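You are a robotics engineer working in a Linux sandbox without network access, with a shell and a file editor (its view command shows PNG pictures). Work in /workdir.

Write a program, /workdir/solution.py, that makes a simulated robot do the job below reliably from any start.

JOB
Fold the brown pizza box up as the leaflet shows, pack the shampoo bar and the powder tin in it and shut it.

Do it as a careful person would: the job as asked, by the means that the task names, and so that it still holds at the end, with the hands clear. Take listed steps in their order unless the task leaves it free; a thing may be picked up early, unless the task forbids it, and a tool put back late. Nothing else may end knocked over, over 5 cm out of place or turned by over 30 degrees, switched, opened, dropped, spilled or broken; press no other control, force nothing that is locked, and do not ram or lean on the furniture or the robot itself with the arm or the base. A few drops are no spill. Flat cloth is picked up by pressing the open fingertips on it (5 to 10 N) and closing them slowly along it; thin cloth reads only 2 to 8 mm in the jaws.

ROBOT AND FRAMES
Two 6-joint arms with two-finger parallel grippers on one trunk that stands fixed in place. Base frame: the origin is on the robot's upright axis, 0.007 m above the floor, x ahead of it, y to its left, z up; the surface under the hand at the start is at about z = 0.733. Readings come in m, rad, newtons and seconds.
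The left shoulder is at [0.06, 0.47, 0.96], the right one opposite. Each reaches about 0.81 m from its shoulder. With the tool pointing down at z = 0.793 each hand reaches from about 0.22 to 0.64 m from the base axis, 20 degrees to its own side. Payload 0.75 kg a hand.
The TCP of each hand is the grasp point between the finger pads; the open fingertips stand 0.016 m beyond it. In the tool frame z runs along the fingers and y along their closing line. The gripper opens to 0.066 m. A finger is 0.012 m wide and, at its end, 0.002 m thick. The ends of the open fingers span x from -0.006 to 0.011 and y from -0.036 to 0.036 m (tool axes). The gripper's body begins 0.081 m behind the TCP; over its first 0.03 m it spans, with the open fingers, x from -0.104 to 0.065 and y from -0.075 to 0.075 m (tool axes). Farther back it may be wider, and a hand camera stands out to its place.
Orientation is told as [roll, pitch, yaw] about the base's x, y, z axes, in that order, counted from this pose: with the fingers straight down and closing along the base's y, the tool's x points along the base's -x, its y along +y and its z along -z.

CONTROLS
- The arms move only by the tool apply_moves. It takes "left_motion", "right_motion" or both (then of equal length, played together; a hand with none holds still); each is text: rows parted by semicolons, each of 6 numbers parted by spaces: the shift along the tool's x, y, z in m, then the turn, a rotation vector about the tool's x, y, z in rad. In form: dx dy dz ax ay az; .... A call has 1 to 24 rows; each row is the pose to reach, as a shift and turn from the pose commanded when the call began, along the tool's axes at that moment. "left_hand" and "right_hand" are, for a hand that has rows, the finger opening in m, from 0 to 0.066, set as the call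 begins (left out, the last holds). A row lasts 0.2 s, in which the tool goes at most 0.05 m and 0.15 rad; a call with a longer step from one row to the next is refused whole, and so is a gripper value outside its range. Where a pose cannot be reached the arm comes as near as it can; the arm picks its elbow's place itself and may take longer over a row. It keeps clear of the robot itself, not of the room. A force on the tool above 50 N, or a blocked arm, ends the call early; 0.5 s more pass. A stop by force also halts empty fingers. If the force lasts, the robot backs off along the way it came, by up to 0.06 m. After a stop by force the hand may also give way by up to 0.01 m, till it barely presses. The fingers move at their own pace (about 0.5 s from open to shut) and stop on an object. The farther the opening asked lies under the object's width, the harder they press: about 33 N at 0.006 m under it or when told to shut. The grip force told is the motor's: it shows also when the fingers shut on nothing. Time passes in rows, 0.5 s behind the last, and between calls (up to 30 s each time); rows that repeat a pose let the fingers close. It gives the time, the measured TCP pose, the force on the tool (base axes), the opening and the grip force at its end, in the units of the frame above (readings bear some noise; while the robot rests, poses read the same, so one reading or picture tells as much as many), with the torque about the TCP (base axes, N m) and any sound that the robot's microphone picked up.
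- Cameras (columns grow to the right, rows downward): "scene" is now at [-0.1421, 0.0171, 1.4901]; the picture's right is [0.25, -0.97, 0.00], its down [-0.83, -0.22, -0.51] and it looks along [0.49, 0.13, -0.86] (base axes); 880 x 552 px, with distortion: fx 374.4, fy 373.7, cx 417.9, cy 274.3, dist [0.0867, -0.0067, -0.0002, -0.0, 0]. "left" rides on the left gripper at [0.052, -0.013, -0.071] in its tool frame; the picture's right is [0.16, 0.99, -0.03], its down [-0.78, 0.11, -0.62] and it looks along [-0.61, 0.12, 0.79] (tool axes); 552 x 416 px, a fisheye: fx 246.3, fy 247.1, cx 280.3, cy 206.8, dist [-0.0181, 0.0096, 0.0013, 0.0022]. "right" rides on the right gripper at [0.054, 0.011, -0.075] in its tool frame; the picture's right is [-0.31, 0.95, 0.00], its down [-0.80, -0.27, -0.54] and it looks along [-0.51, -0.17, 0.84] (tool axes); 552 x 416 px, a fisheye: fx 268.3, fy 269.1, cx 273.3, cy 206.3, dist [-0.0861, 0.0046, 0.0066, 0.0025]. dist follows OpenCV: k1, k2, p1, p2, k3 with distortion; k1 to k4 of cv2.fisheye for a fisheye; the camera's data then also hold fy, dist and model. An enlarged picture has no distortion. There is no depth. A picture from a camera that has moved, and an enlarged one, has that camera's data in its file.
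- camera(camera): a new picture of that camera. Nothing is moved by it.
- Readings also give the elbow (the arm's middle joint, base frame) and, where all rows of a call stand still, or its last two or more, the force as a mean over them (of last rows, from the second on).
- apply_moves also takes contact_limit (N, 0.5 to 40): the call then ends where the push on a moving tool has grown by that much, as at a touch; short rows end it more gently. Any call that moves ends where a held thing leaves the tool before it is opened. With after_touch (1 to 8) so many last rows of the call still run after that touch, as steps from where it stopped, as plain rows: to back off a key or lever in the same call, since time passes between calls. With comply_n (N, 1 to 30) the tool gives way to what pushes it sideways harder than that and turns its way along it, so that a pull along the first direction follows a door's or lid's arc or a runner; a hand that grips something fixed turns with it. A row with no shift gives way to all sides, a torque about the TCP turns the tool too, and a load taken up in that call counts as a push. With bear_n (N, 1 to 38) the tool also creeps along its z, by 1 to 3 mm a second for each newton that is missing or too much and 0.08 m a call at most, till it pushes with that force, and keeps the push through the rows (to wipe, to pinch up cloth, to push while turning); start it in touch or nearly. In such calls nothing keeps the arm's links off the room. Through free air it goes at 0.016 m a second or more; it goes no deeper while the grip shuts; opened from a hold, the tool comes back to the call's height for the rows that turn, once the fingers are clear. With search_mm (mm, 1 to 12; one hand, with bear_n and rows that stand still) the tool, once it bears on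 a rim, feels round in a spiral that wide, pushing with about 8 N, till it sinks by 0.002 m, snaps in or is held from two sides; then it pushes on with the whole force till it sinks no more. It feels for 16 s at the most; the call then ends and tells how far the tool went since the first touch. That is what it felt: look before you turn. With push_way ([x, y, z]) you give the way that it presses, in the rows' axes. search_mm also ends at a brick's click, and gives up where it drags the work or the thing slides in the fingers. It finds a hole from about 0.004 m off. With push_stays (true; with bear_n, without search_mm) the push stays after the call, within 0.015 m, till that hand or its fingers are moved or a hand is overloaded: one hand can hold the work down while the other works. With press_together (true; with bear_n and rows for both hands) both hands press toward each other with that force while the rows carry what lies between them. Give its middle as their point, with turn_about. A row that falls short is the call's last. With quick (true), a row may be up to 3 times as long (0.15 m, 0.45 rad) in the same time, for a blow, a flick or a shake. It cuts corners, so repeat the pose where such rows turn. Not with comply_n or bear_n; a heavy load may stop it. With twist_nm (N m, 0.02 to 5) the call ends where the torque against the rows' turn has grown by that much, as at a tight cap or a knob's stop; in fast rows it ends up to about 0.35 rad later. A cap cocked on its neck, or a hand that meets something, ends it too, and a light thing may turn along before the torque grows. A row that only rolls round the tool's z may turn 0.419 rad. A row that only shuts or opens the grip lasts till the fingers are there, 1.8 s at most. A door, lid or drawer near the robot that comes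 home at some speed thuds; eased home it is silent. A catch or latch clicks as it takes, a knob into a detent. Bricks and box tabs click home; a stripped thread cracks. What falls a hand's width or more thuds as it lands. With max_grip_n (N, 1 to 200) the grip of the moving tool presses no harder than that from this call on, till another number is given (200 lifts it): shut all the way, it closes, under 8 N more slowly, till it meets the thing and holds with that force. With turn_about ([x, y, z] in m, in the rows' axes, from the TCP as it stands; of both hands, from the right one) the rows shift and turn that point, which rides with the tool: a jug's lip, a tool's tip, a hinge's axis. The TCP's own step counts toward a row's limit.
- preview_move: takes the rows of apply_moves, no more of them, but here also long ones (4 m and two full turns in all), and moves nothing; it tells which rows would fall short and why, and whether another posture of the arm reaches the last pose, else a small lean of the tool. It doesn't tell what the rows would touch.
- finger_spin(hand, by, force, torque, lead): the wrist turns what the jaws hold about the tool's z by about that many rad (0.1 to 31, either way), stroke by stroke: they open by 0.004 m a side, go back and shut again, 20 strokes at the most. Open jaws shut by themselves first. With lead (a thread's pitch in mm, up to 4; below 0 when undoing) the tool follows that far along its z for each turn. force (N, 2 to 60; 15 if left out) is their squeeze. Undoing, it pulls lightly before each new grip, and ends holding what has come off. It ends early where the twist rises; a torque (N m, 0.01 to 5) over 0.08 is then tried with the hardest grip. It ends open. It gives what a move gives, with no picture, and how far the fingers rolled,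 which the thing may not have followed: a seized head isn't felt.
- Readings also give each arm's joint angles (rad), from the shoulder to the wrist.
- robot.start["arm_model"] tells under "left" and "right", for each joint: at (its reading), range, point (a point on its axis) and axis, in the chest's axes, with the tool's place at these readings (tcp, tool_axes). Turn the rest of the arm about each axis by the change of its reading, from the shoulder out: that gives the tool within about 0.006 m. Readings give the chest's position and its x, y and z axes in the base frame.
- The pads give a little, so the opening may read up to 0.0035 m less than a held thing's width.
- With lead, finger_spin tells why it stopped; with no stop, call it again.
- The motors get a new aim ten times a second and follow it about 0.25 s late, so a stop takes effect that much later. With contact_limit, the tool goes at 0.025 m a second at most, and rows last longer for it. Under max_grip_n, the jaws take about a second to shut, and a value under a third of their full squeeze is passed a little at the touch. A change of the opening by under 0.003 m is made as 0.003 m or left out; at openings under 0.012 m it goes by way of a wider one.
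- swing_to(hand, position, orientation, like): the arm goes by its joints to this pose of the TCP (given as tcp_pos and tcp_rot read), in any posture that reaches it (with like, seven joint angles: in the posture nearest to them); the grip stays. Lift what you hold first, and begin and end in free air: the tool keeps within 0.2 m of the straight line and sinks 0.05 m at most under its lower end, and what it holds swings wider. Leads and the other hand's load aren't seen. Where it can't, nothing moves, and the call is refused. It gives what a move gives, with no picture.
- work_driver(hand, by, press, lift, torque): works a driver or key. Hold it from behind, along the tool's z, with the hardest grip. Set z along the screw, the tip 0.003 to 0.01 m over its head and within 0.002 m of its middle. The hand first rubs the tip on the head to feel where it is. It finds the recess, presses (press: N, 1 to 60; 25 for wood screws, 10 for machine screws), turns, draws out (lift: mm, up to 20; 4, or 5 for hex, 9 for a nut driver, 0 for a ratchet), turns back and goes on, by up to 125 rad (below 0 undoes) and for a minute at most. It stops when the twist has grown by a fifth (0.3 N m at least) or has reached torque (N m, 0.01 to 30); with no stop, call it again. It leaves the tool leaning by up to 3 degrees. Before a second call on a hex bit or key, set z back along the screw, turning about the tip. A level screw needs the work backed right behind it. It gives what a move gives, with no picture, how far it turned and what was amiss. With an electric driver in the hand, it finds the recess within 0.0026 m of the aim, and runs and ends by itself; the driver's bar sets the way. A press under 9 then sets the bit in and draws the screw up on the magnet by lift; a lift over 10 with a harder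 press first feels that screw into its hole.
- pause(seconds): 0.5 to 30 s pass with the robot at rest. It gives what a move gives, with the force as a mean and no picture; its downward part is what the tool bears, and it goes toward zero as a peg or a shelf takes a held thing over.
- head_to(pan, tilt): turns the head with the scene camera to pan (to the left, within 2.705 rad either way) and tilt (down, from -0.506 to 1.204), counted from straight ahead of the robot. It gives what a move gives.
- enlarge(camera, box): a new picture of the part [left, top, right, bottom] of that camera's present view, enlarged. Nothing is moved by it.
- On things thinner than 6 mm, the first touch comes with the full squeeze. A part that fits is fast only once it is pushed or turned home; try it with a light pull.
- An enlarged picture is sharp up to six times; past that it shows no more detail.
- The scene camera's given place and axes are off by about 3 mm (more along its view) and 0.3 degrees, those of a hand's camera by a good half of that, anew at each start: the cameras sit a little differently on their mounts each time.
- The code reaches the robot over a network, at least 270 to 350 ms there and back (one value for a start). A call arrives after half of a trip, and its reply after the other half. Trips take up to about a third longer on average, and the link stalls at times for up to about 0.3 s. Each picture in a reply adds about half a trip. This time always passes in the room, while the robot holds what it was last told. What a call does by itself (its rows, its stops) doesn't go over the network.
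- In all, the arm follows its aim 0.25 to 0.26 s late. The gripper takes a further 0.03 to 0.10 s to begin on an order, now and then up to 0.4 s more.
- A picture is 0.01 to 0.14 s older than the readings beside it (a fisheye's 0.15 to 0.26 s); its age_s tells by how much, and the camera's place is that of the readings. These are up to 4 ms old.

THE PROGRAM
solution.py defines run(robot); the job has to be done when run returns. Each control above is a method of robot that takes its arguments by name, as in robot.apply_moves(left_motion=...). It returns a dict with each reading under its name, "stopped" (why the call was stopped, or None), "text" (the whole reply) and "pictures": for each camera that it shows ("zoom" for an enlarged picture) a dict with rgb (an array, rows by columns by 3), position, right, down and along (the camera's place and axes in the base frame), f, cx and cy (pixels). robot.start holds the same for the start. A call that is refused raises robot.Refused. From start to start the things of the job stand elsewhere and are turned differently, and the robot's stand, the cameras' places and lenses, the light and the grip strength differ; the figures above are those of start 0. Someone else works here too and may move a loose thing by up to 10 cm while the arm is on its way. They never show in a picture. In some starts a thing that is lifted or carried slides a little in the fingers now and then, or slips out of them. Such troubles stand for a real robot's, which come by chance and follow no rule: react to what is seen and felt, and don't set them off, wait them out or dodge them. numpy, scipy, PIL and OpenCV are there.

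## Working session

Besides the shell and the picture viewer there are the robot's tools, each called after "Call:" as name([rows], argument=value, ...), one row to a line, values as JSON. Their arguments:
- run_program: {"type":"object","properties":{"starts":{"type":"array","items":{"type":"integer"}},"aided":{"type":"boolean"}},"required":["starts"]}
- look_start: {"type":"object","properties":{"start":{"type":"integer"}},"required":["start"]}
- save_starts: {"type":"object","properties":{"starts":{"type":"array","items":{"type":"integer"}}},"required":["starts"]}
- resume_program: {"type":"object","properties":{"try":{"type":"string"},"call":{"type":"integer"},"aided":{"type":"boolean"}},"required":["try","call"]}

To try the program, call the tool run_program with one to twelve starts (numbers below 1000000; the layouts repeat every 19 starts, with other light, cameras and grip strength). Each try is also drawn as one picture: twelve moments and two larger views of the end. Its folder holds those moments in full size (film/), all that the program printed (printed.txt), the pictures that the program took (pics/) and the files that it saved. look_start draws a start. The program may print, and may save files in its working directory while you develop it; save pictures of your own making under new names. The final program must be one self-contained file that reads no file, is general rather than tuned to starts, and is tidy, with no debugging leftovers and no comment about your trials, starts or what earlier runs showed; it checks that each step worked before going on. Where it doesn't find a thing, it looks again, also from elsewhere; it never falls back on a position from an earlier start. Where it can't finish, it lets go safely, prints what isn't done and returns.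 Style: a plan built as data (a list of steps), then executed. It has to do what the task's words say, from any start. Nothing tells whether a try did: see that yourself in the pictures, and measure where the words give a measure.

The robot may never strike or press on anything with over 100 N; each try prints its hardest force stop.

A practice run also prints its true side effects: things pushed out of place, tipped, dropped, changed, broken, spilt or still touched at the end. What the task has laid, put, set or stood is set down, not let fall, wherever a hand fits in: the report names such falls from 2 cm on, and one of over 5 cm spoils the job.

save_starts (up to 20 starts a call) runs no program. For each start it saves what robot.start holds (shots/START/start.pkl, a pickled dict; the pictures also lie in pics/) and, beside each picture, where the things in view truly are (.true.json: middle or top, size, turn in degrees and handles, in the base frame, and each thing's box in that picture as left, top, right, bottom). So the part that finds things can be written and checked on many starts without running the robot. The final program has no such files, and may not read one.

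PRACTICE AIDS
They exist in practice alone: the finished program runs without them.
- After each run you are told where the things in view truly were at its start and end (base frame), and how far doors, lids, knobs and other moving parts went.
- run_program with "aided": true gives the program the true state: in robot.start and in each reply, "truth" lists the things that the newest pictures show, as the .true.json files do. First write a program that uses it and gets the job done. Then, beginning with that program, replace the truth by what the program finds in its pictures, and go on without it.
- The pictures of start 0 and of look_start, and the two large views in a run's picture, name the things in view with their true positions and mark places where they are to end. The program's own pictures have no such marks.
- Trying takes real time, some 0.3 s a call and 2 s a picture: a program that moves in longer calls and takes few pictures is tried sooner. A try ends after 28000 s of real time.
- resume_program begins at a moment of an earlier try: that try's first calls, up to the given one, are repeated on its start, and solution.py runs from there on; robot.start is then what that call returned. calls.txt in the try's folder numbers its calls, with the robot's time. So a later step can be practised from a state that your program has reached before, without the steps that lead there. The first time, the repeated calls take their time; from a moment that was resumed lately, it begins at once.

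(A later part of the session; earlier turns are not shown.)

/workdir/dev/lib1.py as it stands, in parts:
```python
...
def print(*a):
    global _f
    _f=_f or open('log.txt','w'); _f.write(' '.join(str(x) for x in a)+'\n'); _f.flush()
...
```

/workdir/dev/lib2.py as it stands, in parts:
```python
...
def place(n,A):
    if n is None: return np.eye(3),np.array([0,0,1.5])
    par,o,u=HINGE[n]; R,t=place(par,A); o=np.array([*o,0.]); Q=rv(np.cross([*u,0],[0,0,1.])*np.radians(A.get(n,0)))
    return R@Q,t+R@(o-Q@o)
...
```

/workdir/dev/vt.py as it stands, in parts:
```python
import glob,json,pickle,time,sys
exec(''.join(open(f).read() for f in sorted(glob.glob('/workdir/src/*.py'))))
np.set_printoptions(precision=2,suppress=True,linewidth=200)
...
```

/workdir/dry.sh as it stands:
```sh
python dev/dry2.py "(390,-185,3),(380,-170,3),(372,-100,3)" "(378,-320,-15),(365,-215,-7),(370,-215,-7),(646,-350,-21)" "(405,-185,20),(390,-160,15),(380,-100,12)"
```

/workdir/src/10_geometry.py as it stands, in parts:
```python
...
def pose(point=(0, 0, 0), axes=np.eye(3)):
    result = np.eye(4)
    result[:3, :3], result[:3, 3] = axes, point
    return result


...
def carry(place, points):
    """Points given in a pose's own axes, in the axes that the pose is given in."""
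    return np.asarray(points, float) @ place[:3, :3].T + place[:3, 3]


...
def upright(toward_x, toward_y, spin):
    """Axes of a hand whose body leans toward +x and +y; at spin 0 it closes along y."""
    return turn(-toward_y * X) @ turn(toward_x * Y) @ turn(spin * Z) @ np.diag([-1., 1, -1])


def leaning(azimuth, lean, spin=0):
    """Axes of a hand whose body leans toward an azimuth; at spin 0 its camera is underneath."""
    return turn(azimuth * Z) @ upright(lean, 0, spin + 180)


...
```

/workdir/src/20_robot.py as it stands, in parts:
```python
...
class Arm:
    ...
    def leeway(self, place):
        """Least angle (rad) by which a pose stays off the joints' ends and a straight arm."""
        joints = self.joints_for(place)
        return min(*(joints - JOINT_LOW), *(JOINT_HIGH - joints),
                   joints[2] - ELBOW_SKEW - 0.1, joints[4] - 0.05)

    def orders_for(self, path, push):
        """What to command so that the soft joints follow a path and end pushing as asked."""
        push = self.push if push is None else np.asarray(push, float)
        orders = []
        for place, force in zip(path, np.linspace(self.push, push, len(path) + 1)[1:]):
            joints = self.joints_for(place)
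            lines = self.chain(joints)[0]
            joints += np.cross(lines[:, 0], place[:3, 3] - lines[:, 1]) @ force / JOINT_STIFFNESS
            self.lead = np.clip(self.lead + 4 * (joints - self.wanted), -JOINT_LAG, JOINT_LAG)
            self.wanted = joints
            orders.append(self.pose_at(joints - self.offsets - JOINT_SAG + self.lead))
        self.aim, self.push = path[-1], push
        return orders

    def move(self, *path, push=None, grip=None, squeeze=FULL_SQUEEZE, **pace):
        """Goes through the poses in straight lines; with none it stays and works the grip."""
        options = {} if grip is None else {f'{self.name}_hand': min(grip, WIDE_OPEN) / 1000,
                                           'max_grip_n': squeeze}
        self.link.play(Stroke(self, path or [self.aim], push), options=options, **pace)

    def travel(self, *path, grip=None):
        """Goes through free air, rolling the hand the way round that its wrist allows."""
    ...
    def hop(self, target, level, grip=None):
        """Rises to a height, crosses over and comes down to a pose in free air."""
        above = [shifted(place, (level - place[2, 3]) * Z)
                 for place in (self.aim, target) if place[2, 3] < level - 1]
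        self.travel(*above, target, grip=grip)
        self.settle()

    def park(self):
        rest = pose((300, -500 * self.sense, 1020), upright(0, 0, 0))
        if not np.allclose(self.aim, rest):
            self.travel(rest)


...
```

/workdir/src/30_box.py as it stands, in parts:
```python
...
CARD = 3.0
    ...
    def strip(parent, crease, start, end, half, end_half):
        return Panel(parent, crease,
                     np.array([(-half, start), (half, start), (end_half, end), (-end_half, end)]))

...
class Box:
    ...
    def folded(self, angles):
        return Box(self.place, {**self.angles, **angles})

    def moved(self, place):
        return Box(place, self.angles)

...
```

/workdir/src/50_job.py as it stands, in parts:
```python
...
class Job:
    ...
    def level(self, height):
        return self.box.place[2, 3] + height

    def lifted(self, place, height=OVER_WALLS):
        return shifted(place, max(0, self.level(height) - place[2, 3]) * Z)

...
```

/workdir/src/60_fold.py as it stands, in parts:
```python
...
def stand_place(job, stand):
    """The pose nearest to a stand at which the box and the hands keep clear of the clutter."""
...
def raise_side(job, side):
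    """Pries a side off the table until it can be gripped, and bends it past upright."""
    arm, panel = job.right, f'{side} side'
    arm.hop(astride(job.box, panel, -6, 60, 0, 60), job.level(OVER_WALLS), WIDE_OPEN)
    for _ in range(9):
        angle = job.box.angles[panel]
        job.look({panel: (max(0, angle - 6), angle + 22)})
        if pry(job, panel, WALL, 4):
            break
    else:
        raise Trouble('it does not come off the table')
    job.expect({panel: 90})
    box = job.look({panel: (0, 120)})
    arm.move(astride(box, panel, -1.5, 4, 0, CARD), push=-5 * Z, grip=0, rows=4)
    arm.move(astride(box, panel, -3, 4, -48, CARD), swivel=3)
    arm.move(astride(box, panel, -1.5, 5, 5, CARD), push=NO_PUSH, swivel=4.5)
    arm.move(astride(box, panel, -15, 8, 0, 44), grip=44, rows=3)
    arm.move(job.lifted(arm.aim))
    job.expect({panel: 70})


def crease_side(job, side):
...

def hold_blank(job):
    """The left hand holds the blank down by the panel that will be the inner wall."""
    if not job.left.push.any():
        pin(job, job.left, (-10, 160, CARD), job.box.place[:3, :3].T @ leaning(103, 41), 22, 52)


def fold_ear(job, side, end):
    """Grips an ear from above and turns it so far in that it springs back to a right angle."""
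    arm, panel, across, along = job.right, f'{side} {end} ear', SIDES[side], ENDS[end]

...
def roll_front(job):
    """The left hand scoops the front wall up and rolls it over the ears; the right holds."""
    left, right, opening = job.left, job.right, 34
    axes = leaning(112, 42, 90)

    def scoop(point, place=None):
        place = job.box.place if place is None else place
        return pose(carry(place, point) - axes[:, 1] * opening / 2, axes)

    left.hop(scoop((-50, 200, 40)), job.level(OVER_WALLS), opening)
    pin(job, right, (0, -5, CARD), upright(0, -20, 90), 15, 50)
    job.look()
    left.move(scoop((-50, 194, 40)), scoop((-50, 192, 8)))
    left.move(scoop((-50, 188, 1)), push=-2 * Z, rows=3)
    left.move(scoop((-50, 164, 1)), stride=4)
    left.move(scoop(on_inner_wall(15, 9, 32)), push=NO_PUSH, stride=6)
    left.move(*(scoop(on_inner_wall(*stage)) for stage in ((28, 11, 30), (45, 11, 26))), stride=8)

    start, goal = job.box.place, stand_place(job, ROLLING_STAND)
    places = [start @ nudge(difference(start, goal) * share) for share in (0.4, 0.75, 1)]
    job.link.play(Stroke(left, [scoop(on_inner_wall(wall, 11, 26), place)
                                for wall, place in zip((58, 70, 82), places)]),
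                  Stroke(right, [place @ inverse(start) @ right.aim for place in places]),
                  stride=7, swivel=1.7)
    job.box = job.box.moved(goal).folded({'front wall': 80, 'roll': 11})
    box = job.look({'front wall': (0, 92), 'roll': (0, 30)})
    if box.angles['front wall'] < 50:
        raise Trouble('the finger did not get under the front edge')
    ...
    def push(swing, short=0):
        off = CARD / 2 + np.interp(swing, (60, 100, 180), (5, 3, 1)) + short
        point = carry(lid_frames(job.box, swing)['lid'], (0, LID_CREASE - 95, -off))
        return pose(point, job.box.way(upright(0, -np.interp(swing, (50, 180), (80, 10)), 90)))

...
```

```bash
cd /workdir && cat dev/lib2.py; echo ------; cat dev/e20.py; echo ------; cat dev/e18.py; echo -----; cat dev/e17.py
```

```text
ALL=('left side','right side','left front ear','right front ear','left back ear','right back ear','front wall','wall top','inner wall','back wall','lid','left lid wing','right lid wing','lid flap')
DZ={'right':-1.3,'left':0}
def pinch(b,h,o,u,L,sign,K,N=16,F=30,top=50,gap=5):
    """o: crease point (box mm), u outward"""
    o=np.array([*o,DZ[h]]);u=np.array([*u,0.]);n=np.array([0,0,1.])
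    def inner(x,z,lean,w):
        l=np.radians(lean); d=np.cos(l)*u-np.sin(l)*n
        return b.P(*(o+x*u+z*n+d*w/2)),b.B@frame(-np.cos(l)*n-np.sin(l)*u,sign*d)
    w0=min(66,L+gap+6)
    b.mv(h,*inner(-gap-2,80,3,w0),grip=w0/1000); b.sync(h)
    b.mv(h,*inner(-gap-2,12,3,w0)); b.sync(h);b.mv(h,*inner(-gap-2,3,3,w0),step=.003)
    b.mv(h,F=(0,0,-F),n=4)
    b.mv(h,*inner(-gap-2,3,3,L+gap+2),grip=0.0,max_grip_n=N,n=5); b.st(h,'close',K)
    for seg in np.arange(1,top+1,1.).reshape(-1,5):
        path=[]
        for a in np.radians(seg):
            dx,dz=gap+L*np.cos(a),L*np.sin(a)-3
            path.append(inner(-gap,3,-np.degrees(np.arctan2(dz,dx)),np.hypot(dx,dz)))
        b.play({h:path},{h:0.0},max_grip_n=N); b.st(h,seg[-1],K)
    lean=-np.degrees(np.arctan2(dz,dx))
    b.mv(h,*inner(-gap,3,lean,66),F=(0,0,0),n=3,grip=.066,max_grip_n=200)
    b.mv(h,*inner(-gap,60,0,66)); b.st(h,'up',K)
def clamp(b,h,o,u,sign,K,angles,r=20):
    o=np.array([*o,DZ[h]+1.5]);u=np.array([*u,0.]);n=np.array([0,0,1.])
    def at(a,r,x=0):
        a=np.radians(a);d=np.cos(a)*u+np.sin(a)*n
        return b.P(*(o+r*d+x*u)),b.B@frame(-d,sign*(np.sin(a)*u-np.cos(a)*n))
    b.mv(h,*at(90,70,20),grip=.066);b.mv(h,*at(90,r*.7,20))
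    b.mv(h,*at(90,r,0),grip=0.0,n=6); b.st(h,'clamped',K); a0=90
    for a in angles:
        b.mv(h,*at(a0,r),grip=0.0,n=4)
        b.play({h:[at(x,r) for x in np.linspace(a0,a,8)]}); b.st(h,a,K)
        a0=a-18
        b.mv(h,*at(a0,r),grip=.04,n=3); b.st(h,'let go',K); b.setbox()
    b.mv(h,*at(90,90),grip=.066); b.st(h,'up',K)

def drag(b,h,at,d,yaw=0,R=None):
    R=b.B@(tool(0,0,90) if R is None else R)
    b.mv(h,b.P(*at,80),R,grip=.066); b.sync(h); b.mv(h,b.P(*at,12)); b.mv(h,b.P(*at,3+DZ[h]),F=(0,0,-8),n=5)
    b.mv(h,b.aim[h][0]+[*d,0],Rz(yaw)@R,step=.008,turn=.03); b.mv(h,b.aim[h][0]+[0,0,.004],F=(0,0,0),n=3); b.mv(h,b.aim[h][0]+[0,0,.07]); b.st(h,'dragged'); b.setbox()

REC=[]
_send=Bot.send
def send(s,paths,grip={},**kw):
    ok=_send(s,paths,grip,**kw)
    for h in paths: REC.append((h,ik(h,*s.cmd[h]),ik(h,*s.pose(h)),s.force(h),np.array(s.last[h+'_moment'])))
    pickle.dump(REC,open('rec.pkl','wb'))
    return ok
Bot.send=send
def swing(b,h,p,R,grip=None):
    q=ik(h,p-R@TIP,R); b.q[h]=q; b.bias[h]=np.zeros(6); b.F[h]=np.zeros(3); b.aim[h]=(np.array(p),R); q=q-b.off[h]-SAG; b.cmd[h]=fk(h,q)
    b.last=b.r.swing_to(hand=h,position=list(b.cmd[h][0]),orientation=list(Rot.from_matrix(b.cmd[h][1]@R0).as_euler('xyz')),like=list(np.insert(q,2,0))); b.note(b.last)
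    b.cmd[h]=b.pose(h); anchor(b,h,grip)
def ratchet(b,h,o,u,L,sign,k,goal,gap=4):
    o=np.array([*o,DZ[h]]);u=np.array([*u,0.]);n=np.array([0,0,1.]);K=[k]
    def inner(x,z,lean,w):
        l=np.radians(lean); d=np.cos(l)*u-np.sin(l)*n
        return b.P(*(o+x*u+z*n+d*w/2)),b.B@frame(-np.cos(l)*n-np.sin(l)*u,sign*d)
    swing(b,h,*inner(-gap-2,70,3,60))
    for i in range(6):
        b.setbox(); a0=b.T[k]['now']; w=gap+L*np.cos(np.radians(a0)); w0=max(20,min(66,w+8)); l0=3 if a0<20 else 0
        N,F=(16,28) if a0<4 else (12,18) if a0<20 else (10,10)
        b.mv(h,*inner(-gap-2,12,l0,w0),grip=w0/1000,max_grip_n=200,n=2); b.mv(h,*inner(-gap-2,3,l0,w0),step=.003)
        b.mv(h,F=(0,0,-F),n=3)
        b.mv(h,*inner(-gap-2,3,l0,w+2 if a0<55 else 5),grip=0.0,max_grip_n=N,n=6); b.st(h,'close',K)
        w=b.last[h+'_gripper_width']*1000
        if w<12: break
        top=25 if a0<4 else 45
        for seg in np.array_split(np.arange(0,top+1,1.5),1 if a0<4 else 3):
            b.play({h:[inner(-gap,3,l0-a,w) for a in seg]}); b.st(h,seg[-1],K)
        b.mv(h,*inner(-gap,4,l0-top+12,w),F=(0,0,0),n=4)
        b.mv(h,*inner(-gap,15,0,min(66,w+8)),grip=min(66,w+8)/1000,max_grip_n=200,n=4); b.st(h,'up',K)
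    b.mv(h,*inner(-1.5,4,0,3),F=(0,0,-2),grip=0.0,max_grip_n=200,n=4); b.st(h,'shut',K)
    for top in goal:
        b.mv(h,*inner(-1.5,5,0,3),grip=0.0,n=4)
        b.mv(h,*inner(-1.5,5,-top,3),turn=.04); b.st(h,top,K)
        b.mv(h,*inner(-1.5,5,0,3),F=(0,0,0),turn=.06); b.mv(h,*inner(-15,8,0,30),grip=.03,n=3); b.st(h,'let go',K); b.setbox()
    b.mv(h,*inner(-15,75,0,30)); b.st(h,'done',K)
def over(b,h,o,u,L,sign,k,D=40):
    b.setbox()
    o=np.array([*o,DZ[h]]);u=np.array([*u,0.]);n=np.array([0,0,1.]);K=[k]
    def inner(x,z,lean,w):
        l=np.radians(lean); d=np.cos(l)*u-np.sin(l)*n
        return b.P(*(o+x*u+z*n+d*w/2)),b.B@frame(-np.cos(l)*n-np.sin(l)*u,sign*d)
    swing(b,h,*inner(-35,70,0,66))
    b.mv(h,*inner(-35,12,0,66),grip=.066,max_grip_n=200,n=4); b.mv(h,*inner(-D,3,-3,66),F=(0,0,-20),n=5)
    for a,l in ((75,3),(85,8),(97,16),(108,25),(118,33),(128,41),(138,47),(148,48),(158,48),(168,48),(178,48)):
        c,s=np.cos(np.radians(a)),np.sin(np.radians(a));C,S=np.cos(np.radians(l)),np.sin(np.radians(l))
        x,z=D+L*c+1.5*s,L*s-1.5-1.5*c
        w=max(x*C+z*S-.087*(z*C-x*S),(D*s+1.5*c+1.5)/(s*C-c*S))
        if not b.mv(h,*inner(-D,3,-l,w),grip=max(0,w-2.5)/1000,n=4): break
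        b.st(h,(a,round(w,1)),K)
    side(b,'left',b.P(60,0,30))
    b.mv(h,*inner(-D,3,-45,66),F=(0,0,-3),grip=.066,n=4); b.mv(h,*inner(-25,12,0,66)); b.mv(h,*inner(-25,70,0,66)); b.st(h,'up',K)
def watch(b,h,at,dist=.16,az=None,el=40):
    d=at-SH[h]; az=np.arctan2(d[1],d[0]) if az is None else np.radians(az); el=np.radians(el)
    z=np.array([np.cos(az)*np.cos(el),np.sin(az)*np.cos(el),-np.sin(el)])
    R=frame(z,np.cross([0,0,1.],z))@Ry(35)
    swing(b,h,at-dist*z+R@[-.05,0,.087],R)
def side(b,h,at,half=70):
    p,R=b.pose(h); t,Q=b.tip(h); at=p+R@TIP+R@Q.T@(at-t)
    c={'left':([.052,-.013,-.071],[.16,.99,-.03],[-.78,.11,-.62],[-.61,.12,.79]),'right':([.054,.011,-.075],[-.31,.95,0],[-.8,-.27,-.54],[-.51,-.17,.84])}[h]
    b.zoom(b.cam(h) if h not in CAMS else dict(CAMS[h][0],**{k:(p if k=='position' else 0)+R@v for k,v in CAMS[h][1].items()}),at,half,h)
CAMS={}
def ratchet(b,h,o,u,L,sign,k,goal,gap=4,cycles=7):
    o=np.array([*o,DZ[h]]);u=np.array([*u,0.]);n=np.array([0,0,1.]);K=[k] if isinstance(k,str) else k
    def inner(x,z,lean,w):
        l=np.radians(lean); d=np.cos(l)*u-np.sin(l)*n
        return b.P(*(o+x*u+z*n+d*w/2)),b.B@frame(-np.cos(l)*n-np.sin(l)*u,sign*d)
    ok=False
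    for i in range(cycles):
        b.setbox(); a0=sum(b.T[x]['now'] for x in K); w=gap+L*np.cos(np.radians(a0)); w0=max(20,min(66,w+8)); l0=3 if a0<4 else 0
        if not ok: swing(b,h,*inner(-gap-2,60,l0,w0))
        N,F=(16,26) if a0<4 else (12,16) if a0<20 else (10,10) if a0<30 else (200,8)
        b.mv(h,*inner(-gap-2,12,l0,w0),grip=w0/1000,max_grip_n=200,n=2)
        b.mv(h,*inner(-gap-2,3,l0,w0),step=.003)
        b.mv(h,F=(0,0,-F),n=3)
        b.mv(h,*inner(-gap-2,3,l0,w+2 if a0<30 else w/2),grip=0.0,max_grip_n=min(N,16),n=6); b.st(h,'close',K)
        w=b.last[h+'_gripper_width']*1000
        if w<12: break
        top=25 if a0<4 else 45
        ok=b.play({h:[inner(-gap,3,l0-a,w) for a in np.linspace(0,top,24)]}); b.st(h,top,K)
        w0=min(66,w+10)
        ok&=b.play({h:[inner(-gap,3+k*.5,l0-top+k*3,w0) for k in range(4)]},{h:w0/1000},{h:(0,0,0)},max_grip_n=200)
        ok&=b.mv(h,*inner(-gap,15 if ok and i<cycles-1 else 60,0,w0),n=4); b.st(h,'up',K)
    if not goal: return
    b.setbox()
    b.mv(h,*inner(-1.5,4,0,3),F=(0,0,-5),grip=0.0,max_grip_n=200,n=4); b.st(h,'shut',K)
    b.mv(h,*inner(-3,4,-goal,3),turn=.05); b.st(h,goal,K)
    b.mv(h,*inner(-1.5,5,5,3),F=(0,0,0),turn=.08); b.mv(h,*inner(-15,8,0,40),grip=.04,n=3)
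    b.mv(h,*inner(-15,75,0,40)); b.st(h,'done',ALL[:6]); b.setbox()
def hold(b,h,at,R,F=22):
    swing(b,h,b.P(*at,70),b.B@R); b.mv(h,b.P(*at,12),grip=.066); b.mv(h,b.P(*at,6+DZ[h]),n=2); b.mv(h,F=(0,0,-F),n=5); b.st(h,'hold')
def release(b,h,up=.07):
    b.mv(h,F=(0,0,0),n=4); b.mv(h,b.aim[h][0]+[0,0,up])
def ear(b,h,sx,sy,R,top=140,r=36):
    k=('left' if sx>0 else 'right'); a=np.radians(b.T[k+' side']['now']); K=[k+' side',k+(' front' if sy>0 else ' back')+' ear']
    up=np.array([sx*np.cos(a),0,np.sin(a)]); n=np.array([-sx*np.sin(a),0,np.cos(a)]); d=np.array([0,sy,0.])
    def at(e,z=0):
        e=np.radians(e); return b.P(*(np.array([sx*81.5,sy*73.3,1.5+z])+up*26+r*(d*np.cos(e)+n*np.sin(e))-11*(n*np.cos(e)-d*np.sin(e)))),b.B@R
    swing(b,h,*at(-25,45)); b.mv(h,grip=0.0,n=3); b.mv(h,*at(-25))
    b.play({h:[at(e) for e in np.linspace(-25,90,16)]}); b.st(h,90,K)
    b.play({h:[at(e) for e in np.linspace(90,top,8)]}); b.st(h,top,K)
    b.play({h:[at(e) for e in np.linspace(top,70,6)]+[at(70,25),at(70,50)]}); b.st(h,'ear',K); b.setbox()

def ear(b,h,sx,sy,yaw,top=128,r=38):
    k=('left' if sx>0 else 'right'); K=[k+' side',k+(' front' if sy>0 else ' back')+' ear']
    n=np.array([-sx,0,0.]); d=np.array([0,sy,0.])
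    def at(e,z=14,x=0):
        a=np.radians(e); return b.P(*(np.array([sx*(81.5+x),sy*73.3,z])+r*(d*np.cos(a)+n*np.sin(a)))),b.B@tool(0,0,yaw+sx*sy*e)
    swing(b,h,*at(0,75,10)); b.mv(h,*at(0,70,10),grip=0.05,n=2); b.st(h,'hover');b.mv(h,*at(0,14,10)); b.mv(h,*at(0),grip=0,max_grip_n=12,n=6); b.st(h,0,K)
    for a in (0,30,60,90):
        b.play({h:[at(e,14+min(e,30)/15) for e in np.linspace(a,a+30 if a<90 else top,8)]}); b.st(h,a+30,K); print(b.last[h+'_moment'])
    b.play({h:[at(e,16) for e in np.linspace(top,75,9)]})
    b.mv(h,grip=.025,max_grip_n=200,n=2); b.mv(h,*at(75,85)); b.st(h,'ear',K); b.setbox()

def anchor(b,h,grip=None):
    p,R=b.aim[h]; a,Q=fk(h,ik(h,p-R@TIP,R)-np.array([1,1,-1,1,1,1])*FRIC*2.5)
    b.play({h:[(a+Q@TIP,Q)]*2+[(p,R)]*3},{h:grip}); c=b.cmd[h][0]; b.sync(h); print('anchor',h[0],b.last['time_s'],((b.cmd[h][0]-c)*1000).round(1))
def chain(f,T,s=36,out=1.5):
    a=np.radians([f,f+T/2,f+T]); L=np.array([48,6.8,s])
    return 76.6+L@np.cos(a)+out*np.sin(a[2]),1.5+L@np.sin(a)-out*np.cos(a[2])
STATES={}
_play=Bot2.play
def play(s,*a,**k):
    ok=_play(s,*a,**k); STATES[s.last['time_s']]=pickle.dumps({k:getattr(s,k) for k in('cmd','F','q','bias','aim','B','c','T')}); pickle.dump(STATES,open('state.pkl','wb')); return ok
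Bot2.play=play
def begin(robot):
    b=Bot2(robot,OFF4); b.__dict__.update(pickle.loads(STATE) if STATE else {}); b.sc=b.cam('scene')
    if not STATE: b.setbox()
    return b
def lean(az,l,spin=0):
    """hand body displaced toward azimuth az by l degrees; spin 0: fisheye on the lower side"""
    return Rz(az)@Ry(l)@Rz(spin+180)@R0
HINGE={'back wall':(None,(0,-76.6),(0,-1)),'lid':('back wall',(0,-124.6),(0,-1)),'lid flap':('lid',(0,-267.7),(0,-1)),'left lid wing':('lid',(77,0),(1,0)),'right lid wing':('lid',(-77,0),(-1,0))}
def place(n,A):
    if n is None: return np.eye(3),np.array([0,0,1.5])
    par,o,u=HINGE[n]; R,t=place(par,A); o=np.array([*o,0.]); Q=rv(np.cross([*u,0],[0,0,1.])*np.radians(A.get(n,0)))
    return R@Q,t+R@(o-Q@o)
def grasp(b,n,A,g,a,sign):
    R,t=place(n,A); return b.P(*(R@[*g,0]+t)),b.B@R@frame([-a[0],-a[1],0],[0,0,sign])
def angles(b): return {k:b.T[k]['now'] for k in HINGE if k in b.T}
------
def run(robot):
    b=begin(robot); P=b.P; h='right'; l='left'; K=ALL[:2]+ALL[6:9]; b.setbox()
    at=lambda y,z,l=0:(P(45,y,z),b.B@tool(10,l,0))
    for N in (10,200):
        b.mv(h,*at(73,26),grip=.016,n=3); b.mv(h,grip=0,max_grip_n=N,n=5); b.st(h,'shut',K)
        b.mv(h,*at(73,16),F=(0,0,-min(N,22)*1.2),n=6); b.st(h,N,K); print({k:v for k,v in b.last.items() if not k.startswith(('left','right','text','truth','pict','chest'))})
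    b.mv(h,grip=.04,F=(0,0,0),max_grip_n=200,n=3); b.mv(h,*at(73,75)); b.st(h,'up',K); b.setbox(); K=ALL[4:6]+ALL[9:11]
    at=lambda y,z,l=0:(P(0,y,z),b.B@tool(0,l,-90))
    b.mv(h,P(0,-60,90))
    swing(b,h,*at(-120,75,-15),grip=.066); b.mv(h,*at(-120,9,-15)); b.mv(h,*at(-86,9,-15),step=.008); b.mv(h,*at(-86,2,-15),F=(0,0,-15),n=4); b.st(h,'pin',K); b.setbox()
    o=np.array([0,-76.6,1.5]); r=np.array([-20,78,25])-o
    def tip(a,d=0): return P(*(o+Rx(a)@(r+[0,d,0]))),lean(115,45+a/5)
    swing(b,l,tip(0,25)[0]+[0,0,.04],tip(0)[1],grip=0.); b.mv(l,*tip(0,15)); b.mv(l,*tip(0),F=b.B@[0,-4,-1],n=4); b.st(l,'touch',K)
    def both(a0,a1):
        A=np.linspace(a0,a1,int(abs(a1-a0)/3)+1)
        b.play({l:[tip(a) for a in A],h:[at(-86,2+a/30,-min(42,15+a*.6)) for a in A]},F={l:b.B@Rx(a1)@[0,-4,0]}); b.st(l,a1,K)
    for a in(0,18,36,54): both(a,a+18)
    b.zoom(b.sc,P(0,-60,60),120)
    both(72,36); both(36,0)
    b.mv(l,*tip(0,25),F=(0,0,0),n=3); b.mv(h,F=(0,0,0),n=3); b.mv(h,*at(-86,8,-20),grip=0,n=4); b.mv(h,*at(-86,90,-10)); b.st(h,'off',K)
    b.zoom(b.sc,P(0,-100,60),120)
------
def run(robot):
    b=begin(robot); P=b.P; h='right'; l='left'; K=ALL[:4]+ALL[6:9]; b.setbox()
    at=lambda y,z,l=0:(P(45,y,z),b.B@tool(10,l,0))
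    b.mv(h,*at(66,14),grip=.03,n=4); b.st(h,'open',K)
    b.mv(h,*at(66,7),grip=.03,F=(0,0,-3),n=4); b.st(h,'low',K)
    for i in range(3):
        b.mv(h,*at(70,7),grip=.0,F=(0,0,0),max_grip_n=200,n=4); b.st(h,'shut',K)
        b.mv(h,*at(72,8),grip=.0,n=4); b.st(h,'shut',K)
        w=b.last['right_gripper_width']
        b.mv(h,*at(72,7),grip=w+.004,n=4); b.st(h,'open',K)
    b.zoom(b.sc,P(0,50,40),73)
-----
def run(robot):
    b=begin(robot); P=b.P; h='right'; l='left'; K=ALL[:4]+ALL[6:9]; b.setbox()
    def low(y,z): return P(-55,y,z),lean(122,40,0)
    b.mv(l,P(-25,44,54),F=(0,0,-2),n=3)
    b.mv(l,*low(44,53),F=(0,0,-3),n=3); b.st(l,'ease',K)
    at=lambda sx,x,z:(P(sx*(81.5+x),-40,z),b.B@tool(0,-25,-90))
    b.mv(h,grip=.05,F=(0,0,0),n=4); b.st(h,'open',K); b.mv(h,*at(1,5,75))
    b.mv(h,*at(-1,5,75)); b.mv(h,*at(-1,5,14)); b.mv(h,*at(-1,0,14),grip=0,max_grip_n=20,n=7); b.mv(h,F=(0,0,-8),max_grip_n=200,grip=0,n=3); b.st(h,'gripped',K)
    b.mv(l,*low(44,59),F=(0,0,-2),n=3); b.st(l,'lift',K)
    b.mv(l,*low(44,46),F=(0,0,-3),n=5); b.st(l,'press',K)
    b.mv(h,grip=.05,F=(0,0,0),n=4); b.mv(h,*at(-1,5,75)); b.st(h,'up',K); b.setbox()
    at=lambda y,z,l=0:(P(45,y,z),b.B@tool(10,l,0))
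    b.mv(h,P(45,-40,80)); swing(b,h,*at(10,80,-10),grip=.04); b.mv(h,*at(65,68)); b.st(h,'over',K)
    b.mv(h,*at(65,30),step=.008); b.st(h,'down',K)
    b.mv(l,b.aim[l][0]+[0,0,.03],F=(0,0,0),step=.01);b.mv(l,b.aim[l][0]+[-.05,.12,.04]); b.st(l,'off',K)
    b.mv(h,*at(68,22),grip=.026,n=4); b.st(h,'in',K)
    b.zoom(b.sc,P(0,50,40),73)
    b.mv(h,*at(71,16),grip=.018,n=4); b.st(h,'in',K)
    b.mv(h,*at(73,14),grip=.0,max_grip_n=15,n=6); b.st(h,'shut',K)
    b.mv(h,*at(73,14),grip=.0,max_grip_n=200,n=4); b.st(h,'shut',K)
    b.mv(h,*at(71,14),grip=.02,n=4); b.st(h,'open',K)
    b.zoom(b.sc,P(0,50,40),73)
```

```bash
cd /workdir && for e in 11 12 14 16 22 23; do echo "--- e$e"; cat dev/e$e.py; done; grep -n "def tool" -A4 dev/lib*.py
```

```text
--- e11
def run(robot):
    b=Bot2(robot,OFF4); b.sc=b.cam('scene'); b.setbox(); P=b.P; h='right'; l='left'; K=ALL[:4]+ALL[6:9]
    swing(b,l,P(-30,260,110),b.B@tool(0,50,0))
    ratchet(b,h,(0,131.4),(0,1),45.6,1,'inner wall',0,gap=2,cycles=1); b.setbox()
    hold(b,h,(0,-25),tool(0,-20,90),15); b.setbox()
    def low(y,z,w,lean=50):
        R=tool(0,lean,0); return P(*(np.array([-10,y,z])-R[:,1]*w/2)),b.B@R
    swing(b,l,*low(190,50,66),grip=.066)
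    b.mv(l,*low(190,8,66)); b.mv(l,*low(186,1,66),F=(0,0,-2),n=3); b.mv(l,*low(169,1,66),step=.004); b.st(l,'under',K)
    b.zoom(b.sc,P(0,100,30),73)
    b.mv(l,*low(*chain(15,18,36,3),66),F=(0,0,0),step=.006); b.st(l,15,K)
    for f,T,w in((28,22,66),(40,26,66),(52,30,66),(62,36,66),(70,50,66),(70,50,0),(78,70,0),(85,90,0),(88,100,0)):
        b.mv(l,*low(*chain(f,T),w,55),step=.008,grip=w/1000); b.st(l,(f,T),K)
        if f in(40,78,88): b.zoom(b.sc,P(0,80,40),73)
--- e12
def run(robot):
    b=begin(robot); P=b.P; h='right'; l='left'; K=ALL[:4]+ALL[6:9]
    hold(b,h,(0,-5),tool(0,-22,90),15); b.setbox()
    def low(y,z,w,lean=42):
        R=tool(0,lean,0); return P(*(np.array([-10,y,z])-R[:,1]*w/2)),b.B@R
    w=34
    swing(b,l,*low(190,50,w),grip=w/1000)
    b.mv(l,*low(190,8,w)); b.mv(l,*low(186,1,w),F=(0,0,-2),n=3); b.mv(l,*low(166,1,w),step=.004); b.st(l,'under',K)
    b.mv(l,*low(*chain(15,18,32,3),w),F=(0,0,0),step=.006); b.st(l,15,K)
    for f,T,s in((28,22,30),(45,22,26),(65,22,25),(80,22,26),(90,25,27),(90,45,28),(90,60,29),(90,75,30),(90,90,30),(90,105,30)):
        b.mv(l,*low(*chain(f,T,s),w,50),step=.008); b.st(l,(f,T),K)
        if T in(25,60,90,105): b.zoom(b.sc,P(0,50,40),73)
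--- e14
def run(robot):
    b=begin(robot); P=b.P; h='right'; l='left'; K=ALL[:4]+ALL[6:9]
    def low(y,z,lean=42): return P(-25,y,z),b.B@tool(-10,lean,0)
    swing(b,l,*low(165,90),grip=0.0)
    b.mv(l,*low(150,55))
    for f,T,s in((45,20,26),(65,22,25),(80,22,26),(90,25,27),(90,45,28),(90,60,29),(90,75,30),(90,90,30),(90,105,30),(90,118,30)):
        a=np.radians(f+T)
        b.mv(l,*low(*chain(f,T,s),50 if T<50 else 40),step=.008,F=b.B@[0,-np.sin(a),np.cos(a)]*(1.5 if T<30 else 3)); b.st(l,(f,T),K)
        if T in(25,60,90,118): b.zoom(b.sc,P(0,50,40),73)
--- e16
def run(robot):
    b=begin(robot); P=b.P; h='right'; l='left'; K=ALL[:4]+ALL[6:9]; b.setbox()
    at=lambda y,z,l=0:(P(48,y,z),b.B@tool(12,l,0))
    swing(b,h,*at(10,80,-10),grip=.04); b.mv(h,*at(65,68)); b.st(h,'over',K)
    b.mv(h,*at(65,30),step=.008); b.st(h,'down',K)
    b.mv(h,*at(69,22),grip=.028,n=4); b.st(h,'in',K)
    b.mv(l,b.aim[l][0]+[0,0,.04],F=(0,0,0),step=.01);b.mv(l,b.aim[l][0]+[-.03,.12,.04]); b.st(l,'off',K)
    b.zoom(b.sc,P(0,50,40),73)
    b.mv(h,*at(72,16),grip=.02,n=4); b.st(h,'in',K)
    b.mv(h,*at(73,14),grip=.0,max_grip_n=15,n=6); b.st(h,'shut',K)
    b.mv(h,*at(73,14),grip=.0,max_grip_n=200,n=4); b.st(h,'shut',K)
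    b.mv(h,*at(71,14),grip=.02,n=4); b.st(h,'open',K)
    b.zoom(b.sc,P(0,50,40),73)
--- e22
def run(robot):
    b=begin(robot); P=b.P; h='right'; l='left'; b.setbox(); K=ALL[4:6]+ALL[9:]
    b.mv(l,b.aim[l][0]+[0,0,.04]); b.mv(h,b.aim[h][0]+[0,-.1,.1]); b.setbox()
    at=lambda z:(P(-81.5,35,z),b.B@tool(0,35,-90))
    swing(b,l,*at(75),grip=.04); b.mv(l,*at(30)); b.mv(l,grip=0,n=4); b.st(l,'held',K)
    b.B=np.eye(3); b.c[:2]=.37,-.12; b.mv(l,*at(30),step=.008,turn=.03); b.mv(l,F=(0,0,-8),n=3); b.st(l,'moved',K); b.setbox()
    for n,g,a in(('right lid wing',(-104,-228),(-.17,-.98)),('left lid wing',(104,-228),(.3,-.95)),('lid flap',(-15,-286),(-.3,-.95))):
        b.setbox(); A=angles(b); b0=A['back wall']; g=np.array(g); a=np.array(a)
        G=lambda bw,w,out=0:grasp(b,n,dict(A,**{'back wall':bw,n:w}),g+a*out,a,1)
        R=G(max(b0,38),0)[1]
        swing(b,h,G(b0,0,50)[0]+[0,0,.04],R,grip=.05); b.mv(h,G(b0,0,50)[0]); b.mv(h,G(b0,0)[0],step=.015); b.mv(h,*G(max(b0,38),0),grip=0,max_grip_n=15,n=7); b.st(h,n,K)
        up=90 if 'wing' in n else 55
        b.play({h:[G(x,0) for x in np.linspace(max(b0,38),up,12)]}); b.st(h,'up',K)
        b.play({h:[G(up,x) for x in np.linspace(0,118,22)]}); b.st(h,'bent',K)
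        b.zoom(b.sc,P(0,-100,110),120)
        b.play({h:[G(up+(52-up)*x,118-58*x) for x in np.linspace(0,1,14)]}); b.st(h,'back',K)
        b.mv(h,grip=.03,max_grip_n=200,n=3); b.mv(h,*G(52,60,90)); b.st(h,'off',K)
    b.zoom(b.sc,P(0,-100,110),120)
--- e23
def run(robot):
    b=begin(robot); P=b.P; h='right'; l='left'; b.setbox(); K=ALL[9:]
    b.cmd[h]=b.pose(h); swing(b,h,P(30,-330,200),tool(0,-50,-90))
    b.mv(l,b.aim[l][0]+[-.02,.05,0],F=(0,0,0),step=.008); b.mv(l,grip=.04,n=3); b.mv(l,b.aim[l][0]+[0,0,.06]); b.setbox()
    for c,az,xy in(((.433,.139),73,(32,-18)),((.422,.228),90,(-30,14))):
        p=np.array([*c,.755]); swing(b,l,p+[0,0,.07],lean(az,25),grip=.066); b.mv(l,p,step=.015); b.mv(l,grip=0,max_grip_n=15,n=6); b.mv(l,p+[0,0,.07]); b.st(l,'got')
        b.mv(l,P(*xy,80),lean(90,25)); b.mv(l,P(*xy,10),step=.015); b.mv(l,F=(0,0,-2),n=2); b.mv(l,grip=.058,max_grip_n=200,n=3); b.st(l,'put'); b.mv(l,P(*xy,80)); b.setbox()
    at=lambda z:(P(-81.5,35,z),b.B@tool(0,35,-90))
    swing(b,l,*at(75),grip=.03); b.mv(l,*at(32)); b.mv(l,grip=0,F=(0,0,-6),n=4); b.st(l,'held',K); b.setbox()
    b.zoom(b.sc,P(0,-50,50),120)
    def lidf(t):
        bw=min(t,88); R,o=place('lid',{'back wall':bw,'lid':t-bw}); return b.B@R,P(*o)
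    def fork(t,w,tau):
        R,o=lidf(t); g=np.interp(t,[0,60,118,150],[70,70,22,-10]); Q=lidf(max(t,60))[0]
        y=np.array([np.cos(np.radians(tau)),0,np.sin(np.radians(tau))]); a=np.cos(np.radians(g))*np.array([y[2],0,-y[0]])+[0,-np.sin(np.radians(g)),0]
        return o+R@[0,-.2677,0]+Q@(np.array([45,32,-1.5-5.5*np.sin(np.radians(g))])+y*w/2)/1000,Q@frame(-a,y)
    p,R=fork(20,50,0); swing(b,h,p+[0,-.04,.05],R,grip=.05); b.mv(h,p+[0,-.04,0]); b.mv(h,p)
    for t0,t1 in((20,60),(60,90),(90,118)):
        b.play({h:[fork(t,50,np.interp(t,[60,118],[0,12])) for t in np.linspace(t0,t1,12)]}); b.st(h,t1,K)
    b.zoom(b.sc,P(0,-50,80),120)
    b.mv(l,grip=.03,F=(0,0,0),n=3); b.mv(l,*at(70)); b.st(l,'off',K); b.setbox()
    def wing(t,w):
        R,o=lidf(t); w=np.radians(w); return o+R@np.array([-77-22*np.cos(w)-3,-215,22*np.sin(w)])/1000,lean(150,45)
    p,R=wing(118,60); b.mv(l,P(-130,35,90),grip=0.); swing(b,l,p+[-.03,0,0],R); b.mv(l,p+[-.006,0,0],n=3); b.st(l,'near',K)
    b.play({l:[wing(118,50+50*x) for x in np.linspace(0,1,10)],h:[fork(118,50-12*x,12+26*x) for x in np.linspace(0,1,10)]},{h:.038},{l:b.B@[2,0,0],h:b.B@[-2,0,0]}); b.st(l,'squeeze',K); b.st(h)
    b.zoom(b.sc,P(0,-30,80),100)
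    for t0,t1 in((118,128),(128,138),(138,152)):
        T=np.linspace(t0,t1,6); b.play({l:[wing(t,100) for t in T],h:[fork(t,38,38) for t in T]}); b.st(l,t1,K)
    b.zoom(b.sc,P(0,0,60),100)
    b.mv(l,b.aim[l][0]+[-.04,0,.01],F=(0,0,0)); b.st(l,'off',K)
dev/lib1.py:43:def tool(lx,ly,yaw):
dev/lib1.py-44-    """lean toward +x by lx, toward +y by ly; yaw of the closing line from y"""
dev/lib1.py-45-    return Rx(-ly)@Ry(lx)@Rz(yaw)@R0
dev/lib1.py-46-OFF4={'left':np.array([-18.7,0.2,-1.3,47.7,15.2,-40.3])/1000,'right':np.array([11,13.3,-15.6,-44.4,19.7,-17.1])/1000}
```

```bash
cd /workdir && cat > ed.py <<'EOF'
import glob
def rep(a,b,n=1):
    hits=[f for f in sorted(glob.glob('/workdir/src/*.py')) if a in open(f).read()]
    c=sum(open(f).read().count(a) for f in hits)
    if c!=n: print('!! FOUND',c,'times:',a[:70]); return
    for f in hits:
        s=open(f).read().replace(a,b); open(f,'w').write(s)
def fn(name,text):
    import re
    for f in sorted(glob.glob('/workdir/src/*.py')):
        s=open(f).read(); m=re.search(r'^( *)(def|class) '+name+r'\b.*\n((\1 +.*)?\n)*',s,re.M)
        if m:
            body=m[0].rstrip('\n'); end=m.start()+len(body)
            open(f,'w').write(s[:m.start()]+text.strip('\n')+s[end:] if text else s[:m.start()]+s[m.end():]); return
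    print('!! no',name)
EOF
python - <<'EOF'
from ed import *
rep('''    def orders_for(self''','''    def roomiest(self, choices, points):
        """Of some axes, the first that leave the joints room at all the points, else the best."""
        return max(choices, key=lambda axes: min(0.25, *(self.leeway(pose(point, axes))
                                                         for point in points)))

    def orders_for(self''')
fn('hold_blank','''
def hold_blank(job):
    """The left hand holds the blank down by the panel that will be the inner wall."""
    if not job.left.push.any():
        point = (0, 162, CARD)
        axes = job.left.roomiest([leaning(azimuth, 38, 180) for azimuth in (90, 80, 100, 110)],
                                 carry(job.box.place, [point]))
        pin(job, job.left, point, job.box.place[:3, :3].T @ axes, 20, 60)
''')
rep('''    axes = leaning(112, 42, 90)
''','''    goal = stand_place(job, ROLLING_STAND)
    axes = left.roomiest([leaning(azimuth, 42, -90) for azimuth in (95, 85, 105, 75, 115)],
                         np.linspace(carry(job.box.place, (-50, 180, 10)),
                                     carry(goal, (-50, 30, 60)), 8))
''')
rep('''    left.hop(scoop((-50, 200, 40)), job.level(OVER_WALLS), opening)
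    pin(job, right, (0, -5, CARD), upright(0, -20, 90), 15, 50)
''','''    pin(job, right, (0, -5, CARD), upright(0, -22, -90), 15, 50)
    left.hop(scoop((-50, 200, 40)), job.level(OVER_WALLS), opening)
''')
rep('''    start, goal = job.box.place, stand_place(job, ROLLING_STAND)
''','''    start = job.box.place
''')
rep('''    arm.move(job.lifted(arm.aim))
    job.box = box.moved(goal).folded({'back wall': 42})''','''    arm.move(job.lifted(arm.aim))
    arm.travel(job.lifted(arm.aim, 230))
    arm.park()
    job.box = box.moved(goal).folded({'back wall': 42})''')
EOF
sh dry.sh
```

```text
((390, -185, 3), (380, -170, 3), (372, -100, 3))
   fold the near front ear in hands=8@15
   fold the far front ear in hands=0@15
   curl the front edge hands=8@3
   roll the front wall over the ears l.plate=12@16 l.sing=11@19 l.jump=-304@19 l.q5=-5@19
   lock its tabs hands=8@12 l.sing=10@13 l.q5=3@13
   fold the near wing r.q5=11@20
((378, -320, -15), (365, -215, -7), (370, -215, -7), (646, -350, -21))
   raise the near side r.plate=8@7
   fold the far back ear in l.reach=8@8 l.q1=-16@8
   fold the near front ear in hands=0@13
   fold the far front ear in hands=9@15
   curl the front edge l.reach=8@3 hands=14@3 l.q1=-14@3
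   roll the front wall over the ears l.plate=12@34 l.sing=9@15
   lock its tabs l.sing=5@13
   fold the near wing l.q1=9@11 r.plate=8@16 r.q5=10@20
   crease the near wing r.plate=11@17
   fold the far wing r.easel=11@14
   crease the far wing r.easel=14@17
   crease the lid r.q5=9@11
   shut the lid l.q1=9@37
((405, -185, 20), (390, -160, 15), (380, -100, 12))
   raise the far side r.sing=12@14
   crease the far side r.sing=12@14
   crease the near side r.q1=10@14
   fold the far front ear in hands=0@15
   curl the front edge hands=1@3
   roll the front wall over the ears l.plate=0@15 l.jump=-305@19 l.q5=-10@19
   lock its tabs hands=0@11 l.q5=-10@13
   fold the far wing r.reach=10@14 r.q1=12@14
```

```bash
cd /workdir && cat dev/e10.py; cat dev/e9.py
```

```text
def run(robot):
    b=Bot2(robot,OFF4); b.sc=b.cam('scene'); b.setbox(); P=b.P; h='right'; K=['left side']
    at=lambda x,z,l:(P(81.5+x,0,z),b.B@tool(-l,0,90))
    swing(b,h,*at(8,75,0)); print(b.last['text'][:200]); b.mv(h,*at(8,70,0),grip=.05,n=3); b.st(h,'hover');b.mv(h,*at(8,10,0)); b.st(h,'down')
    for wait in (0,30,90):
        b.mv(h,*at(0,10,0),grip=0,n=5)
        b.mv(h,*at(-5.5,8,40),turn=.05); b.st(h,'bent',K)
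        for _ in range(wait//30): robot.pause(seconds=30)
        b.mv(h,*at(0,10,0)); b.mv(h,grip=.05,n=4); b.st(h,wait,K); b.setbox()
    b.mv(h,*at(8,75,0))
    swing(b,h,P(0,-100,90),b.B@tool(0,0,90))
    hold(b,'left',(0,160),tool(0,36,-90))
    ear(b,h,1,-1,90)
    b.zoom(b.sc,P(0,0,30),110)
    ear(b,h,1,1,-90)
    release(b,'left')
    swing(b,h,P(0,-100,150),b.B@tool(0,0,90))
    b.zoom(b.sc,P(0,0,30),110)
def run(robot):
    b=Bot2(robot,OFF4); b.setbox(); P=b.P; h='right'
    swing(b,'left',np.array([.3,.3,.98]),R0)
    swing(b,h,P(0,0,80),b.B@tool(0,0,90))
    drag(b,h,(0,0),(.05,-.02),5)
    ratchet(b,h,(81.5,0),(1,0),48.1,-1,'left side',48)
    ratchet(b,h,(-81.5,0),(-1,0),48.1,1,'right side',48)
    swing(b,h,P(0,-100,90),b.B@tool(0,0,90))
    hold(b,'left',(0,162),tool(0,0,-90)@Ry(-36))
    for sx,sy in((1,-1),(-1,-1),(-1,1),(1,1)): ear(b,h,sx,sy,tool(-6,-12,-90))
    b.zoom(b.sc,P(0,0,30),110)
    release(b,'left')
    swing(b,h,P(0,-100,150),b.B@tool(0,0,90))
    b.zoom(b.sc,P(0,0,30),110)
```

```bash
cd /workdir && cat dev/lay.py; python - <<'EOF'
import json,glob
for s in range(19):
    T={}
    for k in (s,s+19):
        for f in glob.glob(f'shots/{k}/pics/*scene*.true.json'):
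            d=json.load(open(f)); d=d if isinstance(d,list) else d.get('things',d)
            for t in d:
                if 'box' not in t['name'] and t['name'] not in('shampoo bar','powder tin'): T[t['name']]=t
    print(s,'; '.join(f"{n[:14]} {[round(x*1000) for x in t.get('centre',t.get('top',[0,0]))[:2]]} {[round(x*1000) for x in t.get('size',[])]} {t.get('yaw')}" for n,t in T.items()))
EOF
ls runs/044_start1/pics | tail -5
```

```text
import sys; sys.path.insert(0,'dev')
from lib0 import *
import json
ims=[]
for i in range(19):
    T={}
    for c in ('scene','left','right'):
        for t in json.load(open(f'shots/{i}/pics/000_{c}.true.json'))['things']: T[t['name']]=t
    if i==0: print(list(T))
    s=pickle.load(open(f'shots/{i}/start.pkl','rb')); m=s['pictures']['scene']; z=T['brown pizza box']['centre'][2]
    k=300
    Y,X=np.meshgrid(0.55-np.arange(int(1.33*k))/k,0.85-np.arange(int(.8*k))/k)
    u=project(m,np.stack([X,Y,0*X+z],-1)).astype('f'); im=cv2.remap(m['rgb'][...,::-1].copy(),u[...,0],u[...,1],cv2.INTER_LINEAR)
    px=lambda p:(int((0.55-p[1])*k),int((0.85-p[0])*k))
    for h in H:
        for r in(.59,.76): cv2.circle(im,px(SH[h]),int(r*k),(255,0,0) if h=='left' else (0,0,255),1)
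    for n,t in T.items():
        if 'size' in t and 'yaw' in t and (n=='brown pizza box' or 'pizza' not in n):
            c=np.array(t['centre']);R=Rz(t['yaw']);S=np.array(t['size'])/2
            cv2.polylines(im,[np.array([px(c+R@(S*[a,b,0])) for a,b in((1,1),(1,-1),(-1,-1),(-1,1))])],True,(0,255,255),1)
    cv2.putText(im,str(i),(3,15),0,.6,(0,255,0),2); ims.append(im)
ims.append(0*im)
cv2.imwrite('v/a.jpg',np.vstack([np.hstack(ims[j:j+4]) for j in range(0,20,4)]))
0 goods tray [517, 164] [118, 183, 12] 79.0
1 leaflet [646, -350] [420, 193, 265] -111.0; goods tray [459, -36] [109, 183, 11] 95.0
2 goods tray [478, 224] [119, 197, 11] -106.0; laundry tub [564, 444] [188, 305, 87] -90.0
3 leaflet [622, -367] [420, 193, 265] -82.0; goods tray [431, 26] [106, 202, 11] 106.0
4 goods tray [444, 186] [118, 192, 11] 0.0
5 goods tray [511, 192] [118, 202, 13] -87.0
6 goods tray [312, 216] [108, 193, 13] 10.0; laundry tub [526, 444] [190, 308, 88] -75.0; checked towel [545, 469] [] None
7 goods tray [464, 139] [110, 203, 12] -92.0
8 goods tray [376, 123] [110, 181, 12] 89.0
9 goods tray [402, 263] [109, 181, 13] -69.0; laundry tub [545, 524] [199, 330, 79] -78.0
10 goods tray [414, 156] [120, 190, 13] -82.0
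11 goods tray [375, 136] [122, 193, 11] -56.0; leaflet [618, -114] [420, 193, 265] -85.0
12 goods tray [410, 85] [111, 204, 12] 104.0; leaflet [660, -246] [420, 193, 265] -94.0
13 goods tray [401, 205] [118, 191, 11] -6.0
14 goods tray [406, 175] [122, 202, 12] -96.0
15 goods tray [425, 244] [122, 200, 11] 74.0
16 goods tray [349, 238] [116, 183, 12] -66.0
17 goods tray [421, 56] [108, 204, 11] -95.0
18 goods tray [350, 326] [107, 209, 13] -100.0; laundry tub [483, 549] [206, 317, 82] -77.0; checked towel [500, 581] [] None
070_scene.png
071_zoom.json
071_zoom.png
072_zoom.json
072_zoom.png
```

```bash
cd /workdir && python dev/lay.py >/dev/null
```

```text
(no output)
```

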